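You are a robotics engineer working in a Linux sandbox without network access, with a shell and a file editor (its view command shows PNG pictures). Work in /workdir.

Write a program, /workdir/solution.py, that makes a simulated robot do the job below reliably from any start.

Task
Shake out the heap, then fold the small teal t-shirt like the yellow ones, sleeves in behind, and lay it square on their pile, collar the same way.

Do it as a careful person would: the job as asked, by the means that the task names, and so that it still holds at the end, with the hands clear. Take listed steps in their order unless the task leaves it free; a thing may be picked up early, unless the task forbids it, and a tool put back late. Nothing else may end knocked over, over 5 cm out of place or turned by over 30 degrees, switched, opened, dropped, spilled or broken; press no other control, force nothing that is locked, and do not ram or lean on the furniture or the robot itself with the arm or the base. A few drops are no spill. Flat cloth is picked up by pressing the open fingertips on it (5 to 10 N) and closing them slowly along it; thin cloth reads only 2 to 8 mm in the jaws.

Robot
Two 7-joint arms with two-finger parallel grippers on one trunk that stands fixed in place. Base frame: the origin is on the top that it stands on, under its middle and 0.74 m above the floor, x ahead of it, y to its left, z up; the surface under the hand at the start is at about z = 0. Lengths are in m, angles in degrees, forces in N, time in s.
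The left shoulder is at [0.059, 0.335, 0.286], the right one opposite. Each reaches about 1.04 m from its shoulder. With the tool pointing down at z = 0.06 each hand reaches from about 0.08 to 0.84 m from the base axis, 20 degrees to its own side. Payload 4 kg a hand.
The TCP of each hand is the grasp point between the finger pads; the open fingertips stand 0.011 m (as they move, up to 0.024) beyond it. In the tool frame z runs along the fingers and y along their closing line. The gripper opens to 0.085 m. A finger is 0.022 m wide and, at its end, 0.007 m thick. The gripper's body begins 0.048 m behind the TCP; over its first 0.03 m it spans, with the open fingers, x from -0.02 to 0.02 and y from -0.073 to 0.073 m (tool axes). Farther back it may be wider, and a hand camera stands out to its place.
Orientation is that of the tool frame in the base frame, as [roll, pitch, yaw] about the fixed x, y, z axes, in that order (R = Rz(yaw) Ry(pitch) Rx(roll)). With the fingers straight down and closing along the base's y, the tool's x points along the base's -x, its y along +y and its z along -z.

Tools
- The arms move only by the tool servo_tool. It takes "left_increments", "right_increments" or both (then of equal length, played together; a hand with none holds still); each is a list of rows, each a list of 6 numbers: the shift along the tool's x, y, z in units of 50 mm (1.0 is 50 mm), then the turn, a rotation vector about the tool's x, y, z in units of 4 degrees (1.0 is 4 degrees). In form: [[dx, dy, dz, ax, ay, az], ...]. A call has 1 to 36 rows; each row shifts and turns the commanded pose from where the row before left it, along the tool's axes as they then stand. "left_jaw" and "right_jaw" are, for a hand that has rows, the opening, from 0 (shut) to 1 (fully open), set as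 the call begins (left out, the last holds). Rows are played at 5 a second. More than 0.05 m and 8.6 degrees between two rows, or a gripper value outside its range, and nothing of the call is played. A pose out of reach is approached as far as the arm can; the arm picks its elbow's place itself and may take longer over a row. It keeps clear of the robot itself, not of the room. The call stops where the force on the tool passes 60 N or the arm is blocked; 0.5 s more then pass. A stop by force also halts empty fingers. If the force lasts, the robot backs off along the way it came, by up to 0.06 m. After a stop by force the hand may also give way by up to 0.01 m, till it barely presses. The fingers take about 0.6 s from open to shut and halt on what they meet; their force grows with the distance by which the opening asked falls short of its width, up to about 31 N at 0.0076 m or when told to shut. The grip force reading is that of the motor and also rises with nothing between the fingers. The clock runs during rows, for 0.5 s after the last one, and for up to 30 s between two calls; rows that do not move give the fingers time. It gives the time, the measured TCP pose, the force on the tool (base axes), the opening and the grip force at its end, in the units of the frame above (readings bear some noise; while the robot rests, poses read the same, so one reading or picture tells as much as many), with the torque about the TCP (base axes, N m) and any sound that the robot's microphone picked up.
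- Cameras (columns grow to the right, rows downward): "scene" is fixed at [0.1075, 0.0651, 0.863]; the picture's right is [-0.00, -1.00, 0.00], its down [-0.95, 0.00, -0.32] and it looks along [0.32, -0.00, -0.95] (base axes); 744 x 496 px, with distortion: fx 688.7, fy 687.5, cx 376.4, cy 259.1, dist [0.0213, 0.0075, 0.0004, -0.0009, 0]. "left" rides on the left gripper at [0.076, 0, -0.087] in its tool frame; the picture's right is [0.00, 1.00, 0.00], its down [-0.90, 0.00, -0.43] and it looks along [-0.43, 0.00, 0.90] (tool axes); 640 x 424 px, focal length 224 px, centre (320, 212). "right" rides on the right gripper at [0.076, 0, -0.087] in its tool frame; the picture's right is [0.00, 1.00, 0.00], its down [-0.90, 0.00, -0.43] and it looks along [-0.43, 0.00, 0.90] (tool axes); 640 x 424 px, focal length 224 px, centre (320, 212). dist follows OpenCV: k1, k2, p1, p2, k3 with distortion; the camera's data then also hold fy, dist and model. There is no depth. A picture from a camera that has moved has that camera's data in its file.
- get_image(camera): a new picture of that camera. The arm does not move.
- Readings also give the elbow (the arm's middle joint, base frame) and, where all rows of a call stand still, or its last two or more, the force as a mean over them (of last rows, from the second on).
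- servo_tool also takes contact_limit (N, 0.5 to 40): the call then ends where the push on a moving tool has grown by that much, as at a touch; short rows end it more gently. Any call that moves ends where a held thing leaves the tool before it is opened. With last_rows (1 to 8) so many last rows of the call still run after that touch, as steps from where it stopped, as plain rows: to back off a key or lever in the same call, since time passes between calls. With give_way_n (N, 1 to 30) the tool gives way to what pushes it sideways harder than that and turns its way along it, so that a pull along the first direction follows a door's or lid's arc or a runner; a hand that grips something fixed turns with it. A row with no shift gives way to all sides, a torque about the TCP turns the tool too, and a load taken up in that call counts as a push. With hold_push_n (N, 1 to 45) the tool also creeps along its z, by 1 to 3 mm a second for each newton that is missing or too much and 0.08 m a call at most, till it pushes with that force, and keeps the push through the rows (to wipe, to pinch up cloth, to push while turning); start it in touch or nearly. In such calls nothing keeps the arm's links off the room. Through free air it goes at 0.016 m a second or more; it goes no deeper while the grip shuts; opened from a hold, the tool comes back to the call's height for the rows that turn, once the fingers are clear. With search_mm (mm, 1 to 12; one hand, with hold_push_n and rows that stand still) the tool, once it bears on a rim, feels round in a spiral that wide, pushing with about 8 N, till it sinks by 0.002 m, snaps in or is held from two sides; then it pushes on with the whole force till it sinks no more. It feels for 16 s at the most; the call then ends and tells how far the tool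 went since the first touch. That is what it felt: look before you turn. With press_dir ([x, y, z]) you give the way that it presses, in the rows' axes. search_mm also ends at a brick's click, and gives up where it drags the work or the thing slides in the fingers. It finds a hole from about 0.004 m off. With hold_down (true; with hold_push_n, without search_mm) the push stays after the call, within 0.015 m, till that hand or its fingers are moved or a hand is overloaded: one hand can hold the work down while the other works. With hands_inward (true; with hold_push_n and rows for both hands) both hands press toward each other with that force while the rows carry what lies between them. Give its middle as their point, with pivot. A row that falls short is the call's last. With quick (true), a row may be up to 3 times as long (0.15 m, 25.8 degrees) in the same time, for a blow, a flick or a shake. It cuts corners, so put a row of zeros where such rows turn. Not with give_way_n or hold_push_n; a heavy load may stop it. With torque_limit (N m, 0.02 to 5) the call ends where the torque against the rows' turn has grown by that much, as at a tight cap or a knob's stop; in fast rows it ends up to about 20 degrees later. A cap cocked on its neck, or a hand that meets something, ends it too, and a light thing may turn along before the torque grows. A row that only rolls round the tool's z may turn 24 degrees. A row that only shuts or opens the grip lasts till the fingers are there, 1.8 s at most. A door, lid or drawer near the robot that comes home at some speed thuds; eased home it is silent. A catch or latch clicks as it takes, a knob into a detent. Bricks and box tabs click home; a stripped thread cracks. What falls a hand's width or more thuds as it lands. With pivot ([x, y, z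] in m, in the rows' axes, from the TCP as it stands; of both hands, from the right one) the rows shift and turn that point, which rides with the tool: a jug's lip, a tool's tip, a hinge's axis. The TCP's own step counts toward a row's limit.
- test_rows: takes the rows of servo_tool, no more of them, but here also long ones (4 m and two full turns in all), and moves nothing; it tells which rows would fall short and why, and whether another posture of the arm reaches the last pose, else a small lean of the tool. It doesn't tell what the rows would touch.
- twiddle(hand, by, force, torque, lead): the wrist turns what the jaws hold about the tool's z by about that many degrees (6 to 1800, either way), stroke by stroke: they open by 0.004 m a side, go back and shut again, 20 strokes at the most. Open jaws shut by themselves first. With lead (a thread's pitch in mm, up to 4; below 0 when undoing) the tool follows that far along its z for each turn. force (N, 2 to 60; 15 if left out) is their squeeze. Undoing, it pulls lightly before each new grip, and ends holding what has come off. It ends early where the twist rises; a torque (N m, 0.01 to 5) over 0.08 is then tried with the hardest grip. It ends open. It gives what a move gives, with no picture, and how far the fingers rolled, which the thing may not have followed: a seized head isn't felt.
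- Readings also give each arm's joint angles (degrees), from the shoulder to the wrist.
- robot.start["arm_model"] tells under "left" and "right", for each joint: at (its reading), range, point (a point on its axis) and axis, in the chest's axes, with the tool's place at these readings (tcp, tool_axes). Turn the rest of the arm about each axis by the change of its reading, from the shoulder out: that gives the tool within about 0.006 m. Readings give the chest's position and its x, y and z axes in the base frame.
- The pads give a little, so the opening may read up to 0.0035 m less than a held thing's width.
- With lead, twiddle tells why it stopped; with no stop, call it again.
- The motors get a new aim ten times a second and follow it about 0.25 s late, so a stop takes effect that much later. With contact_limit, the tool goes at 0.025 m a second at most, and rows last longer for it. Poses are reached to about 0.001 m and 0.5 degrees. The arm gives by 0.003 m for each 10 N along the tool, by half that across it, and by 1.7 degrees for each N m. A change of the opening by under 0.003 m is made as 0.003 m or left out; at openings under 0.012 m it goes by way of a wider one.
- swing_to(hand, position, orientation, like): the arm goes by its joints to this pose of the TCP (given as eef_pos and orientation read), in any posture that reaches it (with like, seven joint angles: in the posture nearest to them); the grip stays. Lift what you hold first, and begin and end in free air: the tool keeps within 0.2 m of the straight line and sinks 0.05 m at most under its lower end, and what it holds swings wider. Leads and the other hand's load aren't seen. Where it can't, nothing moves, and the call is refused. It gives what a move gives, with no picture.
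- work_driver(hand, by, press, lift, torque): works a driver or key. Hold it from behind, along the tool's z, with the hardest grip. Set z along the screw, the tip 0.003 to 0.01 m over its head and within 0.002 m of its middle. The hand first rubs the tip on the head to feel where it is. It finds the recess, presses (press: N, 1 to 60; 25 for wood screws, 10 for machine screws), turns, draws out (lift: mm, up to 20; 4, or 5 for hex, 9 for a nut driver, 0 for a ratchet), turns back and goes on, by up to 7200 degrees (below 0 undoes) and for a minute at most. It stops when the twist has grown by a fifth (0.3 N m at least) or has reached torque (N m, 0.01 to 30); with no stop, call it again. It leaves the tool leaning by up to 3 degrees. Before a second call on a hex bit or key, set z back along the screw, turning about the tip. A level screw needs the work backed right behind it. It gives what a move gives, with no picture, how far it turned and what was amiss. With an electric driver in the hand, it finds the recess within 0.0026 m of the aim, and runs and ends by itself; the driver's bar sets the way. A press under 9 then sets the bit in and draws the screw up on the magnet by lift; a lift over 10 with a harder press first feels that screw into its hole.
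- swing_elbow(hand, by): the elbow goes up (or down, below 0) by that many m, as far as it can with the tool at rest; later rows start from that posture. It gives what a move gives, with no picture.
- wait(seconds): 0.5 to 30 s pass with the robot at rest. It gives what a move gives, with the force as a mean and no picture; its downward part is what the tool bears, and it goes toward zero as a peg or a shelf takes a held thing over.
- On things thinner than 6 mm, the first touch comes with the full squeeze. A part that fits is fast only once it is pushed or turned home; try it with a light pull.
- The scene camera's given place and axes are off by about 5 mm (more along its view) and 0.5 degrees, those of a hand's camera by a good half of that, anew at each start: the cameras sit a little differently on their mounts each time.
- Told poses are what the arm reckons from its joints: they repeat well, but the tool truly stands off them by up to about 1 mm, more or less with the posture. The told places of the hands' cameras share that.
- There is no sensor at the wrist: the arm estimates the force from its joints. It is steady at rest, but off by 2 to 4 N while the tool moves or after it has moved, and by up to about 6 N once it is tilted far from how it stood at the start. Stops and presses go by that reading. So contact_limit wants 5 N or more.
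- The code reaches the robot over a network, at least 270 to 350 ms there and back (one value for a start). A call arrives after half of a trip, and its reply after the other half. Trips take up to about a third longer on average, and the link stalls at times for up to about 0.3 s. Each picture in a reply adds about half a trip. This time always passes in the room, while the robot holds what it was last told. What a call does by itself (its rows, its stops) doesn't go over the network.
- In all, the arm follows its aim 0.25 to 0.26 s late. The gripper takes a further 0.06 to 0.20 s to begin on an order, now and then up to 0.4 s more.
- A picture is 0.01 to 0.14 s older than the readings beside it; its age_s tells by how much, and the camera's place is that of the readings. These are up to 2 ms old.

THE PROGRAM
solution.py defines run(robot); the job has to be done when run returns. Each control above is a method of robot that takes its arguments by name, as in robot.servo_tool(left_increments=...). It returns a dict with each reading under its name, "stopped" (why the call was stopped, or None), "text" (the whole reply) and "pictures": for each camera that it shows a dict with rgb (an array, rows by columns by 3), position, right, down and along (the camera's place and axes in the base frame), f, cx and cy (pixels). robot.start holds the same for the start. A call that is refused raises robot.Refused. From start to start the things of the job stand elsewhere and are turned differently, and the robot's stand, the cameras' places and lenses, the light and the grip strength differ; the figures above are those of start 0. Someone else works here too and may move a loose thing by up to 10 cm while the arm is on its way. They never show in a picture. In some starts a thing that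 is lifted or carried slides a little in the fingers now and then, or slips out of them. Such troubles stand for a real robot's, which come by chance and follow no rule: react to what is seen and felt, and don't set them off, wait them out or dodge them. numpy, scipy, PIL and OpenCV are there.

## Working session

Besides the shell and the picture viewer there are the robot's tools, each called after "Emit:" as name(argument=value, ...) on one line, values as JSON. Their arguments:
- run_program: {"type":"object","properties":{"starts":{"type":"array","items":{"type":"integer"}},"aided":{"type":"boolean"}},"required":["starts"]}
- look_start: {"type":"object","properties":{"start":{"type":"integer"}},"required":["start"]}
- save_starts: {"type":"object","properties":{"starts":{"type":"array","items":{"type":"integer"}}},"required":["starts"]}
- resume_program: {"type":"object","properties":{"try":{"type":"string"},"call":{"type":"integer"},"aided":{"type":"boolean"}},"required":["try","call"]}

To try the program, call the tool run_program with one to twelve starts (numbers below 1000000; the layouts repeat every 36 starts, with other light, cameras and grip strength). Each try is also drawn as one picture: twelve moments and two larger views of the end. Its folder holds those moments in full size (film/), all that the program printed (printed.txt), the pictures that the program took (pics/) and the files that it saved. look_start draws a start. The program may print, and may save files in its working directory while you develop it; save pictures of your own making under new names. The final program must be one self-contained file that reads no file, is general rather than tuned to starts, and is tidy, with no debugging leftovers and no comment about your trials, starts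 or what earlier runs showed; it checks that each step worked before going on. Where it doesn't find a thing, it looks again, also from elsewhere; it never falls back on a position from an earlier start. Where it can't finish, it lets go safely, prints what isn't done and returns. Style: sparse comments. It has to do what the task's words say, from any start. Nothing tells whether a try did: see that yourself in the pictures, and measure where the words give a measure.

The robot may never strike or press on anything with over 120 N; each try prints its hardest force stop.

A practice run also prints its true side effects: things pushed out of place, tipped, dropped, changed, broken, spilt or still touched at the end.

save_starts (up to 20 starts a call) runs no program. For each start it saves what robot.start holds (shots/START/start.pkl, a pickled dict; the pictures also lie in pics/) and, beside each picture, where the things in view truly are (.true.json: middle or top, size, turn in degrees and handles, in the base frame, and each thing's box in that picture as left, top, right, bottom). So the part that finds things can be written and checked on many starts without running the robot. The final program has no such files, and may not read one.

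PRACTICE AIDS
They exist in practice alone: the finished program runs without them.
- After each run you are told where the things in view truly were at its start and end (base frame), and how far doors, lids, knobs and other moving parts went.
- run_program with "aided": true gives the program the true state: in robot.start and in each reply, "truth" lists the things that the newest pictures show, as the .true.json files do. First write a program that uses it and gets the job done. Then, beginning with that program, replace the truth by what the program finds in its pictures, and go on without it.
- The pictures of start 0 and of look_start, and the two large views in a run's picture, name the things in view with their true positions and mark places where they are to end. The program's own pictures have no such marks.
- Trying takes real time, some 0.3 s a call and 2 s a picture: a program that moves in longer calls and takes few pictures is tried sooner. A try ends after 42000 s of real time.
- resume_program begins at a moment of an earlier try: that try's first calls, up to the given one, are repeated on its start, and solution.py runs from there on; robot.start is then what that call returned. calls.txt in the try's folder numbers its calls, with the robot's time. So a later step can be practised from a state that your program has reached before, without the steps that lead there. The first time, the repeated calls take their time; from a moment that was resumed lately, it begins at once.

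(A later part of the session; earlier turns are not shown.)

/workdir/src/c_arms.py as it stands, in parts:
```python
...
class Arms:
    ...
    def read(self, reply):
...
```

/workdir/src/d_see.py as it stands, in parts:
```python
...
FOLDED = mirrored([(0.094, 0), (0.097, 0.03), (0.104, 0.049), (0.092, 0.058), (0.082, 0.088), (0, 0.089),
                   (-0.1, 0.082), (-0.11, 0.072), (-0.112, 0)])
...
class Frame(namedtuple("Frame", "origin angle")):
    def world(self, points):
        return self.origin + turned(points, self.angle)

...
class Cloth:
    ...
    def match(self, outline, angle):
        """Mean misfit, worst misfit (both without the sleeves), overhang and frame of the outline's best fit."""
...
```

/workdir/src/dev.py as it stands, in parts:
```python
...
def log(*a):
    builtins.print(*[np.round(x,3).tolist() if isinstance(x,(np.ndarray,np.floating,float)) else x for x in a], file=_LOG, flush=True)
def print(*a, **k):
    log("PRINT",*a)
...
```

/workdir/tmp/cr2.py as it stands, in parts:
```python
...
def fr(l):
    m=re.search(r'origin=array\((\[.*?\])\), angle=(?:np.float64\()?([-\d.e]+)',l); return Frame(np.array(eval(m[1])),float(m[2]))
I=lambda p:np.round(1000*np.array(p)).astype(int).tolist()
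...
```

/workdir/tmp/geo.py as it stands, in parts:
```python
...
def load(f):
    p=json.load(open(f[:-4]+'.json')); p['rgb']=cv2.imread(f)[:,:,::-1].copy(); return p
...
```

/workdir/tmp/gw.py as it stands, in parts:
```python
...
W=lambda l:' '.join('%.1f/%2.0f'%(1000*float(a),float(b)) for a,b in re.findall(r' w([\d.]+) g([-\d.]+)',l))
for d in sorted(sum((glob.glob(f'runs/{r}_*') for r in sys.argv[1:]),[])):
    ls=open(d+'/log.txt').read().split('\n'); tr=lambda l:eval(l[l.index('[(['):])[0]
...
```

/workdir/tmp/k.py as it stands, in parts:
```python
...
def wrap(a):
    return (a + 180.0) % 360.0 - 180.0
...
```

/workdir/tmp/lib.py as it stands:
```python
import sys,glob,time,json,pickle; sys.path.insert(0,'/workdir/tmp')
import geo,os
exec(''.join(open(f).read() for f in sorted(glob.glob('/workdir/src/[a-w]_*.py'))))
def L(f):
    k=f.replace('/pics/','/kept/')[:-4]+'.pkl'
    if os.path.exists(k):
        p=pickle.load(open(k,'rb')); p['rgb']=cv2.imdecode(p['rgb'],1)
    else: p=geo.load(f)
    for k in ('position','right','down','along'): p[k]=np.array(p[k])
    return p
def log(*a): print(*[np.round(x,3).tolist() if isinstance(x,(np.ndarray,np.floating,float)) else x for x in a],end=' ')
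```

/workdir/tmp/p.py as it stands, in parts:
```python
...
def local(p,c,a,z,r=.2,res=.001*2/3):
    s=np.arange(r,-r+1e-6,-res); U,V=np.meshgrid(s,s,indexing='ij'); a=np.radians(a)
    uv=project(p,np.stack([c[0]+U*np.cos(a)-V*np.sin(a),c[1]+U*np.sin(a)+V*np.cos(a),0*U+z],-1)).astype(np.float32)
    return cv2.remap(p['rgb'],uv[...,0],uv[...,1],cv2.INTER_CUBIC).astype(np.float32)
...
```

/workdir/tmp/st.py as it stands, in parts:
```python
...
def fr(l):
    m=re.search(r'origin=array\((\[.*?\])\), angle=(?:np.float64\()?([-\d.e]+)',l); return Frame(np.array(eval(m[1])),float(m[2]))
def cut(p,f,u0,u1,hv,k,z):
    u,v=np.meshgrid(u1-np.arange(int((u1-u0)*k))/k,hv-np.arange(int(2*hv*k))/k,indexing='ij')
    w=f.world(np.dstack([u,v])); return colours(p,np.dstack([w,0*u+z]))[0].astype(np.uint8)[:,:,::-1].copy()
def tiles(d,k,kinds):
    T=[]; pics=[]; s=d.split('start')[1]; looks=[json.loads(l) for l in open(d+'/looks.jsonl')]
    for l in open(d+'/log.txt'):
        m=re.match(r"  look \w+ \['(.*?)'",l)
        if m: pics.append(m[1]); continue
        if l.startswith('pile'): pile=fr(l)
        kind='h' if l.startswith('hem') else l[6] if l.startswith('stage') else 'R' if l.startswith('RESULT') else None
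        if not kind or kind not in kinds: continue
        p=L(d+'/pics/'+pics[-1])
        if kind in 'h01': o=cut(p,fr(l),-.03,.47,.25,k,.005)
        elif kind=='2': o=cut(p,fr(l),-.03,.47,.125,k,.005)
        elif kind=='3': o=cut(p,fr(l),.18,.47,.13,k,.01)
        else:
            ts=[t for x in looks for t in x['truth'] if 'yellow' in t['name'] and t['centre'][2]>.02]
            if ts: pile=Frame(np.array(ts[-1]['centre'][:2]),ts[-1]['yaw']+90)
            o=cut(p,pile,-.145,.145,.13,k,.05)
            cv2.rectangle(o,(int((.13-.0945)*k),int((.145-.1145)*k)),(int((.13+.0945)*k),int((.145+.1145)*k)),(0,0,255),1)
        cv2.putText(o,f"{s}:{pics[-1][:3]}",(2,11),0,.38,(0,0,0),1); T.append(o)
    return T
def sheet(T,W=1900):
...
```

View /workdir/tmp/a.jpg

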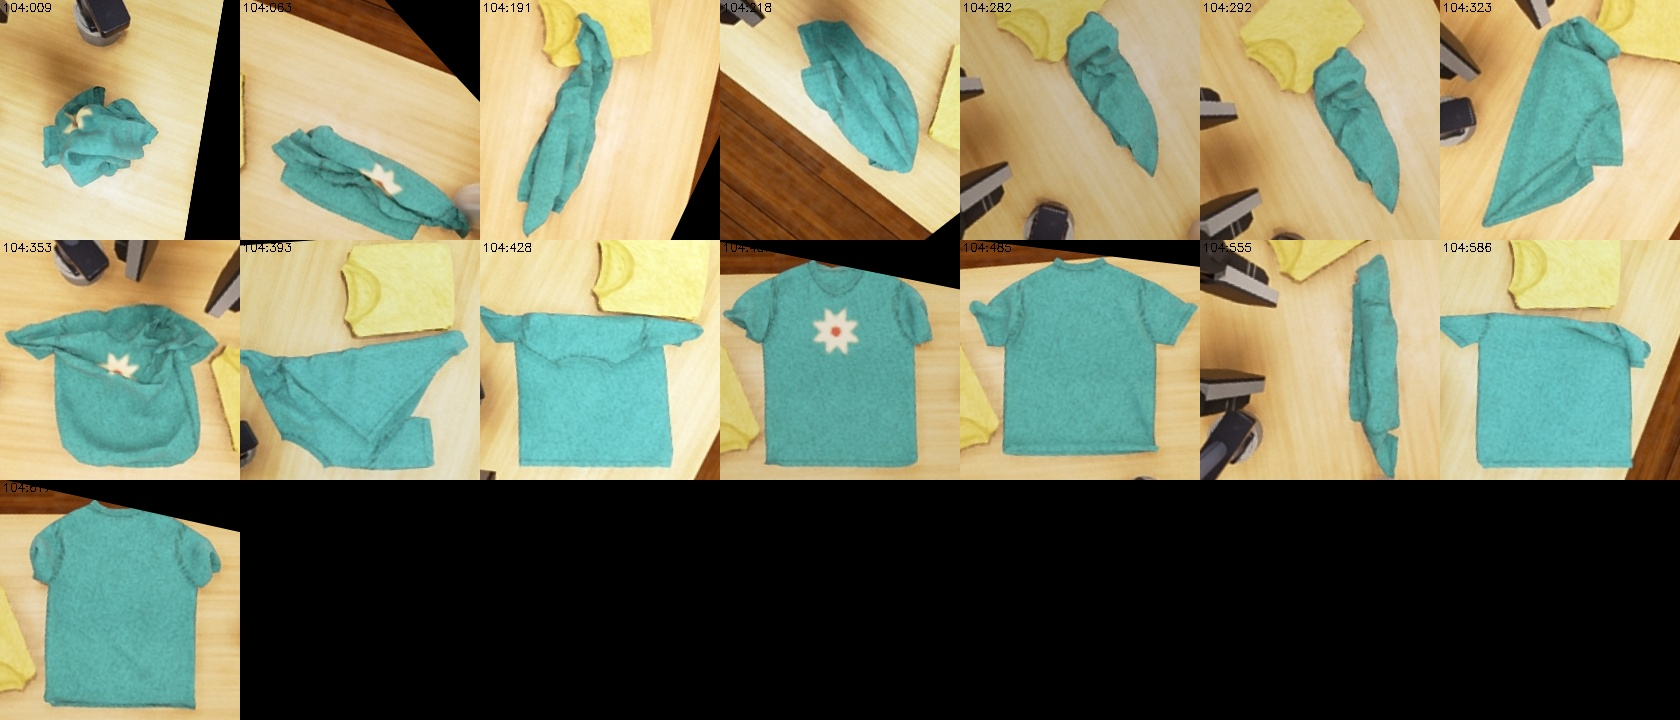

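```bash
cd /workdir && awk '/^lay_out/{n++} n>=1&&n<=4' runs/021_start104/log.txt | grep -v '^  look' | sed 's/np.float64//g;s/Frame(origin=array//g;s/ F\[[^]]*\]//g;s/ g[0-9.]*//g;s/real [0-9]*//' | cut -c1-330 | grep -v 'servo 1 ' | head -48; python - <<'E'
import pickle,glob
s=pickle.load(open(sorted(glob.glob('/workdir/shots/*/start.pkl'))[0],'rb'))
m=s['arm_model']['right']
print([j['range'] for j in (m['joints'] if 'joints' in m else m)])
E
```

```text
lay_out 13.637 ([ 0.37070115, -0.25417731]), angle=135) ('right', 'left') 0.213
carry 17.417
  servo 12   t 60.3   l:[0.28,0.209,0.425][54,0,0] w0.0044 r:[0.029,-0.135,0.425][54,4,3] w0.004
  elbow right [44.0, -22.6, -31.4, 93.1, -9.1, 101.9, -22.2] [100.0, -16.9, -3.0, 93.9, 3.4, 100.3, -48.2] 0.008
  servo 30   t 70.0   l:[0.384,0.032,0.17][45,0,0] w0.0044 r:[0.082,-0.266,0.174][45,22,-29] w0.0035 right hand out of reach, approached as far as the arm can: row 16 (row 16: the arm would meet the robot's body; short by 0.006 m and 4.0 degrees)
  elbow left [54.3, 24.6, 17.1, 97.8, -8.3, 58.9, -79.4] [42.4, 24.3, 0.4, 97.4, -0.4, 58.3, -87.2] 0.006
  elbow right [88.7, 10.4, -28.3, 135.8, 10.6, 71.6, -79.9] [111.1, 8.5, -2.6, 136.5, 8.5, 70.8, -74.3] 0.009
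  servo 15   t 76.1   l:[0.385,0.032,0.171][45,0,0] w0.0044 r:[0.083,-0.266,0.173][45,21,-29] w0.0035 right hand out of reach, approached as far as the arm can: row 1 (row 1: the arm would meet the robot's body; short by 0.004 m and 3.0 degrees)
TROUBLE a hand fell short of its aim
lay_out 9.774 ([0.34916021, 0.00632277]), angle=-120) ('left', 'right') 0.212
carry 135.799
  servo 12   t 77.5   l:[0.385,0.033,0.204][45,0,0] w0.0044 r:[0.082,-0.266,0.177][45,20,-29] w0.0035 right hand out of reach, approached as far as the arm can: row 1 (row 1: the arm would meet the robot's body; short by 0.03 m and 5.0 degrees)
  servo 3   t 78.5   l:[0.384,0.032,0.176][45,0,0] w0.0044 r:[0.083,-0.267,0.176][45,20,-29] w0.0035 right hand out of reach, approached as far as the arm can: row 1 (row 1: the arm would meet the robot's body; short by 0.018 m and 0.0 degrees)
  servo 8   t 83.4   l:[0.173,-0.016,0.491][-71,4,-12] w0.0304 r:[0.404,-0.49,0.358][-25,0,0] w0.0297
hem 2.61 0.051 Match(mean=(0.03046178659254782), worst=(0.05), overhang=(0.06209897732763232), frame=([ 0.12803879, -0.09583382]), angle=(335.6446371910017))) True
lift 3.564 ('left', 'right')
  servo 16 jaw 0.03 t 88.8   l:[0.347,-0.008,0.131][31,0,0] w0.0304 r:[0.071,-0.173,0.132][31,-26,-15] w0.0297
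  elbow right [81.3, 16.1, 28.8, 132.7, -20.2, 63.3, -6.6] [57.1, 15.4, -0.9, 132.0, -15.0, 60.4, -16.4] 0.007
  servo 2   t 95.0   l:[0.345,-0.008,0.06][31,0,0] w0.0304 r:[0.07,-0.175,0.06][31,-26,-15] w0.0297
still there left 0.062
still there right 0.0
  servo 3   t 97.4   l:[0.346,-0.009,0.002][31,0,0] w0.0304 r:[0.069,-0.174,0.002][31,-26,-16] w0.0297
  servo 2   t 98.6   l:[0.346,-0.009,0.002][31,0,0] w0.0304 r:[0.069,-0.174,0.001][31,-25,-15] w0.0297
  servo 12   t 107.7   l:[0.393,0.039,0.356][48,0,0] w0.0035 r:[0.201,-0.177,0.359][48,0,0] w0.0035
  servo 6   t 109.9   l:[0.469,0.136,0.461][70,17,-6] w0.0035 r:[0.37,-0.137,0.46][70,3,9] w0.0035
watch 1.318 1.318 0.006
  servo 10   t 131.1   l:[0.512,0.251,0.46][70,17,-6] w0.0035 r:[0.326,-0.252,0.459][70,3,9] w0.0035
lay_out 58.792 ([ 0.37982323, -0.24403023]), angle=135) ('right', 'left') 0.268
carry 75.311
  servo 12   t 134.8   l:[0.286,0.251,0.423][48,0,0] w0.0035 r:[-0.077,-0.141,0.42][47,6,5] w0.0035
  elbow right [37.1, -29.5, -48.3, 89.4, -17.2, 104.7, -40.4] [128.2, -10.4, -5.2, 90.5, 6.4, 100.1, -84.6] 0.005
  servo 39   t 150.7   l:[0.415,0.096,0.189][45,0,0] w0.0035 r:[0.034,-0.277,0.195][45,36,-56] w0.0033 right hand out of reach, approached as far as the arm can: row 14 (row 14: the arm would meet the robot's body; short by 0.008 m and 3.0 degrees)
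  elbow right [-13.2, -71.3, -96.6, 120.5, -13.4, 98.8, -8.0] [-13.1, -71.2, -96.5, 120.5, -13.4, 98.7, -8.0] 0.356
  servo 26   t 155.0   l:[0.418,0.098,0.19][45,0,-1] w0.0035 r:[0.034,-0.277,0.195][45,36,-56] w0.0033 right hand out of reach, approached as far as the arm can: row 1 (row 1: the arm would meet the robot's body; short by 0.009 m and 3.0 degrees)
  elbow right [-13.1, -71.2, -96.5, 120.5, -13.4, 98.7, -8.0] [-13.1, -71.2, -96.5, 120.5, -13.4, 98.7, -8.0] 0.356
  servo 26   t 159.4   l:[0.417,0.098,0.189][45,0,0] w0.0035 r:[0.035,-0.277,0.194][45,36,-57] w0.0033 right hand out of reach, approached as far as the arm can: row 1 (row 1: the arm would meet the robot's body; short by 0.008 m and 2.0 degrees)
  elbow right [-13.2, -71.5, -96.9, 120.5, -13.5, 98.6, -7.9] [-13.3, -71.5, -96.9, 120.5, -13.5, 98.6, -7.8] 0.356
  servo 26   t 163.8   l:[0.418,0.098,0.19][45,0,0] w0.0035 r:[0.035,-0.277,0.194][45,36,-57] w0.0033 right hand out of reach, approached as far as the arm can: row 1 (row 1: the arm would meet the robot's body; short by 0.008 m and 2.0 degrees)
TROUBLE a hand fell short of its aim
lay_out 32.677 ([0.3620841 , 0.03305147]), angle=-120) ('left', 'right') 0.268
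carry 103.585
  servo 12   t 166.9   l:[0.417,0.098,0.222][45,0,0] w0.0035 r:[0.035,-0.277,0.217][46,37,-57] w0.0035 right hand out of reach, approached as far as the arm can: row 1 (row 1: the arm would meet the robot's body; short by 0.008 m and 0.0 degrees)
  elbow right [-28.0, -43.0, -132.2, 120.3, -3.3, 93.6, -46.0] [-28.0, -43.0, -132.2, 120.3, -3.3, 93.6, -46.0] 0.163
  servo 12   t 170.2   l:[0.419,0.098,0.221][46,-1,0] w0.0035 r:[0.035,-0.277,0.217][46,37,-57] w0.0035 right hand out of reach, approached as far as the arm can: row 1 (row 1: the arm would meet the robot's body; short by 0.007 m and 0.0 degrees)
  elbow right [-28.1, -43.2, -132.3, 120.2, -3.3, 93.6, -46.0] [-28.1, -43.2, -132.3, 120.2, -3.3, 93.6, -46.0] 0.163
  servo 12   t 173.6   l:[0.418,0.098,0.222][46,0,0] w0.0035 r:[0.035,-0.277,0.217][46,37,-57] w0.0035 right hand out of reach, approached as far as the arm can: row 1 (row 1: the arm would meet the robot's body; short by 0.007 m and 0.0 degrees)
  elbow right [-28.1, -43.2, -132.3, 120.2, -3.3, 93.6, -46.0] [-28.1, -43.2, -132.3, 120.2, -3.3, 93.6, -46.0] 0.163
  servo 12   t 176.9   l:[0.418,0.098,0.222][45,0,0] w0.0035 r:[0.035,-0.277,0.217][46,37,-57] w0.0035 right hand out of reach, approached as far as the arm can: row 1 (row 1: the arm would meet the robot's body; short by 0.008 m and 0.0 degrees)Traceback (most recent call last):
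  File "<stdin>", line 4, in <module>
TypeError: string indices must be integers, not 'str'
```

```bash
cd /workdir && cat tmp/t12.py; echo ----; cat tmp/t7.py; echo; for s in runs/021_start* runs/020_start* runs/019_start*; do echo -n "${s#*start}: "; grep -h '^lay_out\|^carry\|^lift' $s/log.txt | awk '{printf "%s%.0f ", substr($1,1,2),$2}'; echo; done
```

```text
__name__='x'
exec(open('tmp/t7.py').read())
def tr(f,pile): return best_plan(off_table(Frame(f.world((.215,0)),f.angle))+onto_pile(pile),firm=PACKET_FIRM)
def d(poses):
    a,b=poses['left'],poses['right']; i=unit(b[:2]-a[:2]); n=turned(i,90); return '%d %d|%d %d'%tuple(np.round([a[4:]@i,-b[4:]@i,a[4:]@n,b[4:]@n]))
for s in map(int,sys.argv[1:]):
    r=room_of(s); o=[]; t0=time.time()
    for hands in ORDERS:
        c,f=r.fold_site(hands); p=tr(f,r.pile); o.append('%4.1f (%.2f %5.2f %4d) tr %4.1f st %.1f %s > %s'%(c,*f.origin,wrap(f.angle),p.cost,path_strain(sum(p.legs,[])).max(),d(p.legs[0][0]),d(p.legs[-1][-1])))
    print(s,' || '.join(o),'%ds'%(time.time()-t0),flush=True)
----
exec(open('tmp/lib.py').read())
def room_of(s):
    f=f'tmp/room{s%36}.pkl'
    if not os.path.exists(f):
        d=[d for d in sorted(glob.glob('runs/0*')) if int(d.split('start')[1])%36==s%36 and int(d[5:8]) not in (16,17) and int(d[5:8])>=14][0]
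        ls=[json.loads(l) for l in open(d+'/looks.jsonl')] if os.path.exists(d+'/looks.jsonl') else None
        fs=[d+'/pics/'+l['file'][0] for l in ls] if ls else sorted(glob.glob(d+'/pics/*.png'))[3:]
        table=find_table([L(fs[0]),L(fs[1])]); t=geo.truth(s)[1]
        pickle.dump((table,np.array(t['centre'][:2]),t['yaw']+90),open(f,'wb'))
    table,o,a=pickle.load(open(f,'rb')); return Room(table,Frame(o,a))
if __name__=='__main__':
  for s in map(int,sys.argv[1:]):
    r=room_of(s); t0=time.time(); out=[]
    for hands in ORDERS:
        c,f=r.fold_site(hands)
        parts=[plan_holds(laying(f,.148,HEM_HANG),hands,False).cost,best_plan(half_fold(f),False).cost,best_plan([hold_across(f,.21,PACKET_GRIP,.01,SCOOP)]+onto_pile(r.pile)[1::3],False).cost,best_plan(side_fold(f,1),False).cost,best_plan(side_fold(f,-1),False).cost]
        out.append('%5.1f (%.2f %5.2f %4d) crowd %4.1f '%(c,*f.origin,wrap(f.angle),c-sum(parts))+' '.join('%2.0f'%p for p in parts))
    print('%2d'%s,' | '.join(out),'%.0fs'%(time.time()-t0),flush=True)

100: li2 la3 ca4 li5 ca5 ca3 
101: li4 la3 ca4 li8 ca10 li7 ca6 ca18 
102: li2 la3 ca5 li5 ca7 ca8 
103: li2 la2 ca4 li4 ca5 ca12 
104: li4 la14 ca17 la10 ca136 li4 la59 ca75 la33 ca104 li1 la3 ca5 li2 la12 ca16 la10 ca138 li2 li2 la9 ca11 li2 la13 ca13 li8 la27 ca18 li3 la24 ca19 li11 ca11 li50 ca14 li5 la42 ca80 la25 ca77 li3 la25 ca45 li10 ca11 ca3 
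105: li1 la2 ca2 li7 ca7 ca4 
106: li1 la2 ca3 li13 ca15 ca2 
107: li1 la2 ca7 li4 ca5 ca2 
123: li1 la3 ca3 li10 ca13 ca15 li1 la3 ca4 li1 la3 ca5 li1 la1 ca2 li1 la3 ca5 li2 la3 ca5 li2 la4 ca6 li5 ca5 ca14 
97: li1 la2 ca10 li7 ca8 ca2 
98: li2 la4 ca6 li6 ca6 ca4 
99: li2 la3 ca6 li5 ca5 ca21 
85: li2 la2 ca2 li14 ca11 ca2 ca2 
86: li2 la3 ca6 li6 ca5 ca4 ca2 
87: li1 la3 ca3 li6 ca5 ca16 li1 la2 ca2 li2 la3 ca4 li5 ca4 ca15 
88: li1 la3 ca6 li6 ca6 ca3 ca2 
89: li1 la2 ca3 li4 ca4 ca3 ca3 
90: li2 la2 ca3 li11 ca12 ca4 ca3 
91: li2 la6 ca7 li10 ca9 ca3 ca2 
92: li2 la3 ca16 li7 ca6 ca6 li1 la3 ca5 li1 la3 ca5 li2 la3 ca5 li2 la3 ca6 li9 ca6 ca6 
93: li2 la4 ca7 li5 ca6 ca8 ca9 
94: li4 la2 ca4 li15 ca19 li33 ca16 li1 la1 ca2 li5 ca4 ca10 ca6 
95: li1 la2 ca2 li4 ca4 ca6 li1 la4 ca5 li2 la2 ca4 li2 la3 ca5 li2 la2 ca4 li5 ca4 ca5 
96: li1 la3 ca17 li8 ca9 ca2 ca1 
73: li3 la2 ca5 li5 ca5 li5 li1 la1 ca3 li14 ca15 li42 ca23 ca10 
74: li1 la3 ca6 li9 ca8 ca2 
75: li2 la3 ca5 li8 ca8 ca2 
76: li4 la3 ca4 li14 ca29 ca6 
77: li2 la5 ca6 li7 ca6 ca3 
78: li2 la3 ca4 li6 ca7 ca5 
79: li1 la2 ca4 li11 ca14 ca2 
80: li1 la2 ca4 li11 ca13 ca1 
81: li2 la3 ca4 li7 ca7 ca1 
82: li1 la2 ca4 li8 ca10 ca2 
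83: li1 la3 ca5 li15 ca14 ca3 
84: li4 la7 ca7 li6 ca5 li7 ca5 li1 la7 ca7 li6 li6 li3 la9 ca8 li5 la7 ca7 li7 ca5 ca3 
```

```bash
cd /workdir && grep -v '^  servo\|^  look\|^crease\|^  elbow\|^still\|^watch' runs/021_start123/log.txt | sed 's/np.float64//g;s/Frame(origin=array//g;s/\([0-9]\.[0-9][0-9][0-9]\)[0-9]*/\1/g' | cut -c1-170; python tmp/st.py 021 420 h 123 101
```

```text
pile 1.134 0.27 ([0.177, 0.156]), angle=(241.370))
hem 3.717 0.03 Match(mean=(0.049), worst=(0.05), overhang=(-0.039), frame=([0.259, 0.133]), angle=(301.950))) True
lift 1.376 ('left', 'right')
lay_out 2.573 ([ 0.551, -0.195]), angle=135) ('right', 'left') 0.206
carry 2.971
hem 0.603 0.093 Match(mean=(0.033), worst=(0.05), overhang=(0.047), frame=([0.326, 0.050]), angle=(315.630))) False
face 0.26 0.96 0.015
site -1 ('left', 'right') 22.371 ([ 0.406, -0.276]), angle=(74.402)) 10.34
site -1 ('right', 'left') 14.203 ([ 0.297, -0.169]), angle=(51.387)) 85.273
lift 10.34 ('left', 'right')
carry 13.28
hem 0.578 0.139 Match(mean=(0.003), worst=(0.015), overhang=(0.033), frame=([ 0.390, -0.283]), angle=(73.778))) False
side 1 ((0.014), (0.136)) ((0.324), (0.222)) [0.082, 0.088, 0.089]
fold 2.626 ('right', 'left') [0.146, -0.029]
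stage 1 Match(mean=(0.004), worst=(0.013), overhang=(0.005), frame=([ 0.386, -0.289]), angle=(74.039))) [0.076, 0.089, 0.09, 0.09] [0.147, 0.154, 0.182, 0.158]
side -1 ((0.013), (0.135)) ((0.35), (0.179)) [0.09, 0.089, 0.091]
fold 0.898 ('right', 'left') [0.348, 0.036]
stage 2 Match(mean=(0.002), worst=(0.007), overhang=(0.003), frame=([ 0.399, -0.296]), angle=(75.933))) [0.08, 0.093, 0.094, 0.091] [0.086, 0.09, 0.091, 0.091]
fold 10.219 ('left', 'right') [0.204, 0.33]
stage 3 Match(mean=(0.004), worst=(0.012), overhang=(0.008), frame=([ 0.401, -0.301]), angle=(75.807))) [0.0, 0.094, 0.096, 0.09] [0.0, 0.094, 0.094, 0.093]
pile 1.026 0.25 ([0.173, 0.170]), angle=(233.560))
stack 17.93 ('left', 'right') [0.071, 0.014, 0.218]
carry 14.516
RESULT [-0.136, -0.111] [0.086, 0.093] 0.04 True [0.005, 0.021, 0.02] [-0.02, -0.016] -3.497
SIDEVIEW
TROUBLE its edges are off those of the pile
hem 2.34 0.047 Match(mean=(0.041), worst=(0.05), overhang=(0.001), frame=([0.035, 0.268]), angle=(348.029))) True
lift 0.992 ('right', 'left')
lay_out 2.951 ([ 0.730, -0.028]), angle=150) ('right', 'left') 0.13
carry 3.845
hem 1.891 0.053 Match(mean=(0.022), worst=(0.05), overhang=(0.010), frame=([0.564, 0.036]), angle=(251.925))) True
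lift 1.186 ('right', 'left')
TROUBLE stopped in row 1 (right hand): the held thing left the tool; the commanded pose is now the measured one
lay_out 3.043 ([ 0.600, -0.253]), angle=150) ('right', 'left') 0.13
carry 5.358
hem 2.19 0.059 Match(mean=(0.025), worst=(0.05), overhang=(0.093), frame=([ 0.396, -0.082]), angle=(72.288))) False
lift 1.242 ('right', 'left')
lay_out 1.305 ([0.583, 0.002]), angle=-150) ('right', 'left') 0.246
carry 2.142
hem 1.674 0.083 Match(mean=(0.027), worst=(0.05), overhang=(0.018), frame=([ 0.534, -0.227]), angle=(105.870))) False
lift 1.146 ('right', 'left')
lay_out 2.602 ([0.284 , 0.058]), angle=-30) ('left', 'right') 0.214
carry 4.756
hem 1.307 0.109 Match(mean=(0.020), worst=(0.05), overhang=(0.020), frame=([ 0.270, -0.165 ]), angle=(55.367))) True
lift 1.753 ('right', 'left')
lay_out 2.608 ([ 0.574, -0.096]), angle=-165) ('right', 'left') 0.269
carry 4.909
hem 2.488 0.094 Match(mean=(0.026), worst=(0.05), overhang=(0.092), frame=([ 0.310, -0.002]), angle=(-46.500))) True
lift 1.668 ('right', 'left')
lay_out 3.529 ([0.582, 0.001]), angle=-150) ('right', 'left') 0.254
carry 6.368
hem 0.52 0.108 Match(mean=(0.015), worst=(0.05), overhang=(0.054), frame=([ 0.313, -0.159]), angle=(27.524))) False
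face 0.32 1.0 0.051
site 1 ('left', 'right') 12.136 ([ 0.282, -0.164]), angle=(48.358)) 4.581
site 1 ('right', 'left') 18.668 ([0.501, 0.096]), angle=(-117.266)) 179.148
lift 4.581 ('left', 'right')
carry 5.303
hem 0.4 0.136 Match(mean=(0.002), worst=(0.010), overhang=(0.018), frame=([ 0.287, -0.162]), angle=(48.182))) False
side 1 ((0.011), (0.145)) ((0.345), (0.170)) [0.082, 0.088, 0.089]
fold 1.483 ('right', 'left') [0.06, 0.039]
stage 1 Match(mean=(0.003), worst=(0.013), overhang=(0.017), frame=([ 0.275, -0.161]), angle=(47.218))) [0.077, 0.088, 0.089, 0.09] [0.154, 0.159, 0.194, 0.147]
side -1 ((0.014), (0.142)) ((0.334), (0.168)) [0.09, 0.09, 0.091]
fold 0.989 ('right', 'left') [0.259, 0.076]
stage 2 Match(mean=(0.003), worst=(0.011), overhang=(0.007), frame=([ 0.281, -0.169]), angle=(47.408))) [0.078, 0.087, 0.088, 0.086] [0.082, 0.086, 0.085, 0.081]
fold 2.598 ('left', 'right') [0.129, 0.227]
stage 3 Match(mean=(0.003), worst=(0.009), overhang=(0.005), frame=([ 0.281, -0.179]), angle=(48.647))) [0.0, 0.086, 0.085, 0.084] [0.0, 0.088, 0.086, 0.086]
pile 1.038 0.251 ([0.173, 0.171]), angle=(234.592))
stack 16.846 ('left', 'right') [0.064, 0.014, 0.223]
carry 14.264
RESULT [-0.129, -0.1] [0.096, 0.083] 0.037 True [0.003, 0.013, 0.011] [-0.015, -0.01] -1.724
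SIDEVIEW
```

View /workdir/tmp/a.jpg

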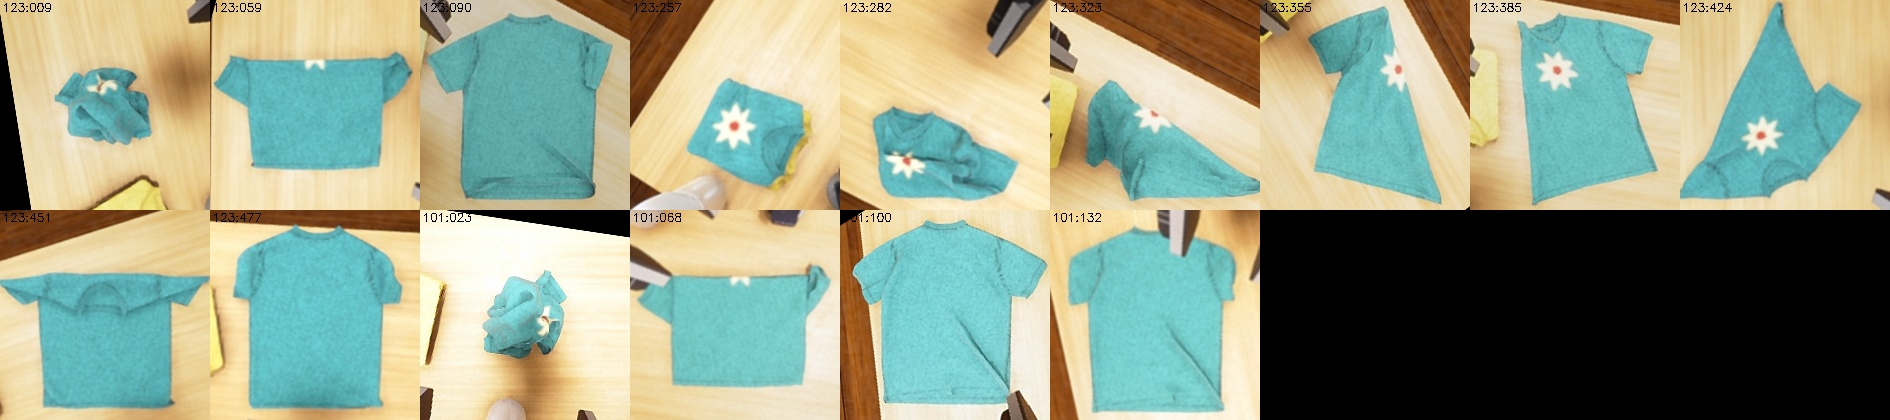

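```bash
cd /workdir && cat > tmp/pl.py <<'E'
__name__='x'
exec(open('tmp/st.py').read())
T=[]
for d in sorted(sum((glob.glob(f'runs/{r}_*') for r in sys.argv[1:]),[]),key=lambda d:int(d.split('start')[1])):
    looks=[json.loads(l) for l in open(d+'/looks.jsonl')]
    ts=[(t['centre'][0],t['centre'][1],t['yaw']) for x in looks for t in x['truth'] if 'yellow' in t['name'] and t['centre'][2]>.02]
    P=Frame(np.array(ts[-1][:2]),ts[-1][2]+90); o=[]
    for l in open(d+'/log.txt'):
        m=re.match(r"  look \w+ \['(.*?)'",l)
        if m: pic=m[1]
        if l.startswith('pile'):
            f=fr(l); o.append((pic[:3],*l.split()[1:3],np.round(P.local(f.origin)*1000).astype(int).tolist(),round(wrap(f.angle-P.angle),1)))
            if '123' in d or '_start99' in d or '101' in d:
                p=L(d+'/pics/'+pic); k=900; im=cut(p,P,-.2,.2,.17,k,.038)
                pts=P.local(f.world(FOLDED)); cv2.polylines(im,[np.c_[(.17-pts[:,1])*k,(.2-pts[:,0])*k].astype(np.int32)],True,(255,0,0),1); cv2.putText(im,d[-3:]+pic,(2,11),0,.4,(0,0,255),1); T.append(im)
    print(d.split('start')[1],len(ts),len(set(ts)),str(o).replace("'",""))
if T: sheet(T)
E
python tmp/pl.py 021 020 019
```

```text
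73 26 1 [(007, 1.121, 0.31, [5, 4], 1.0), (230, 1.104, 0.31, [5, 4], 1.0)]
74 19 1 [(006, 1.108, 0.315, [0, -2], 0.6), (136, 1.108, 0.31, [1, -1], 0.5)]
75 19 1 [(006, 1.114, 0.306, [5, -4], 1.3), (134, 1.12, 0.309, [5, -4], 1.3)]
76 18 1 [(006, 1.137, 0.281, [3, 4], 1.6), (148, 1.118, 0.306, [3, 4], 1.5)]
77 18 1 [(006, 1.116, 0.285, [3, -2], 0.5), (139, 1.129, 0.29, [3, -2], 0.5)]
78 23 1 [(006, 1.134, 0.3, [-3, -3], 1.4), (150, 1.134, 0.299, [-2, -3], 1.5)]
79 20 1 [(006, 1.079, 0.312, [3, -3], 1.5), (145, 1.082, 0.31, [3, -3], 1.5)]
80 19 1 [(007, 1.14, 0.309, [4, -1], 1.0), (136, 1.139, 0.306, [4, 0], 0.9)]
81 20 2 [(007, 1.127, 0.293, [6, -3], 1.3), (136, 1.12, 0.298, [6, -4], 1.3)]
82 19 1 [(006, 1.116, 0.295, [2, 3], 1.3), (137, 1.033, 0.332, [1, 3], 1.5)]
83 19 1 [(007, 1.098, 0.309, [5, 1], 0.9), (143, 1.101, 0.305, [5, 2], 0.9)]
84 40 1 [(006, 1.11, 0.302, [3, -3], 0.9), (306, 1.103, 0.3, [4, -3], 0.9)]
85 39 1 [(006, 1.089, 0.328, [4, 3], 0.6), (155, 1.014, 0.285, [-1, 3], 0.4)]
86 39 1 [(006, 1.131, 0.289, [3, 0], 0.8), (152, 1.13, 0.281, [4, 0], 1.0)]
87 59 1 [(006, 1.115, 0.281, [-1, -1], 1.2), (155, 1.112, 0.285, [-1, -1], 1.3), (343, 1.107, 0.277, [-1, -1], 1.3)]
88 38 1 [(006, 1.089, 0.282, [4, -1], 0.9), (151, 1.137, 0.256, [3, -1], 0.9)]
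89 40 2 [(006, 1.081, 0.32, [0, -3], 0.8), (149, 1.078, 0.311, [0, -2], 0.7)]
90 40 1 [(006, 1.098, 0.297, [-1, 1], 0.7), (160, 1.105, 0.288, [-2, 1], 0.5)]
91 38 1 [(006, 1.115, 0.298, [5, 0], 1.2), (163, 1.114, 0.279, [5, 0], 1.2)]
92 76 1 [(006, 1.126, 0.305, [1, 0], 1.5), (152, 1.139, 0.319, [1, 0], 1.6), (412, 1.126, 0.312, [1, 0], 1.4)]
93 39 2 [(006, 1.13, 0.295, [5, 3], 0.6), (149, 1.128, 0.294, [5, 3], 0.7)]
94 42 1 [(006, 1.117, 0.285, [5, 2], 1.7), (238, 1.118, 0.303, [5, 2], 1.4)]
95 64 1 [(006, 1.108, 0.281, [4, -1], 1.9), (154, 1.113, 0.291, [4, -1], 1.7), (408, 1.113, 0.294, [3, 0], 1.7)]
96 44 1 [(007, 1.074, 0.293, [6, -2], 1.2), (146, 1.07, 0.296, [6, -2], 1.0)]
97 35 1 [(006, 1.127, 0.295, [0, -1], 0.5), (153, 1.103, 0.305, [1, -1], 0.5)]
98 31 1 [(006, 1.124, 0.309, [2, 0], 1.1), (158, 1.113, 0.3, [3, 0], 1.2)]
99 21 1 [(006, 1.117, 0.296, [6, 1], 1.4), (166, 1.123, 0.295, [6, 1], 1.5)]
100 27 1 [(006, 1.1, 0.308, [4, -5], 0.7), (160, 1.093, 0.318, [4, -5], 0.7)]
101 27 1 [(007, 0.509, 0.016, [-387, 859], 13.5), (010, 0.965, 0.038, [-384, 859], 13.6), (013, 1.415, 0.032, [-384, 860], 13.8), (020, 1.123, 0.326, [5, -4], 0.9), (208, 1.0, 0.332, [6, -4], 0.7)]
102 30 1 [(007, 1.122, 0.311, [2, -3], 0.5), (178, 1.126, 0.308, [2, -3], 0.6)]
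103 27 1 [(006, 1.143, 0.29, [4, 0], 2.0), (162, 1.142, 0.299, [4, 0], 2.1)]
104 54 1 [(006, 1.129, 0.289, [0, -3], 1.0), (688, 1.129, 0.292, [0, -3], 1.0)]
105 31 1 [(006, 1.095, 0.292, [-2, -2], 1.6), (168, 1.11, 0.305, [-1, -2], 1.7)]
106 30 1 [(006, 1.135, 0.3, [2, 2], 1.2), (160, 1.13, 0.293, [1, 2], 1.2)]
107 35 1 [(006, 1.116, 0.311, [-1, 0], 0.6), (168, 1.115, 0.307, [0, 0], 0.6)]
123 67 4 [(006, 1.134, 0.27, [15, 10], 7.4), (161, 1.026, 0.25, [6, -1], -0.4), (550, 1.038, 0.251, [5, -2], 0.6)]
```

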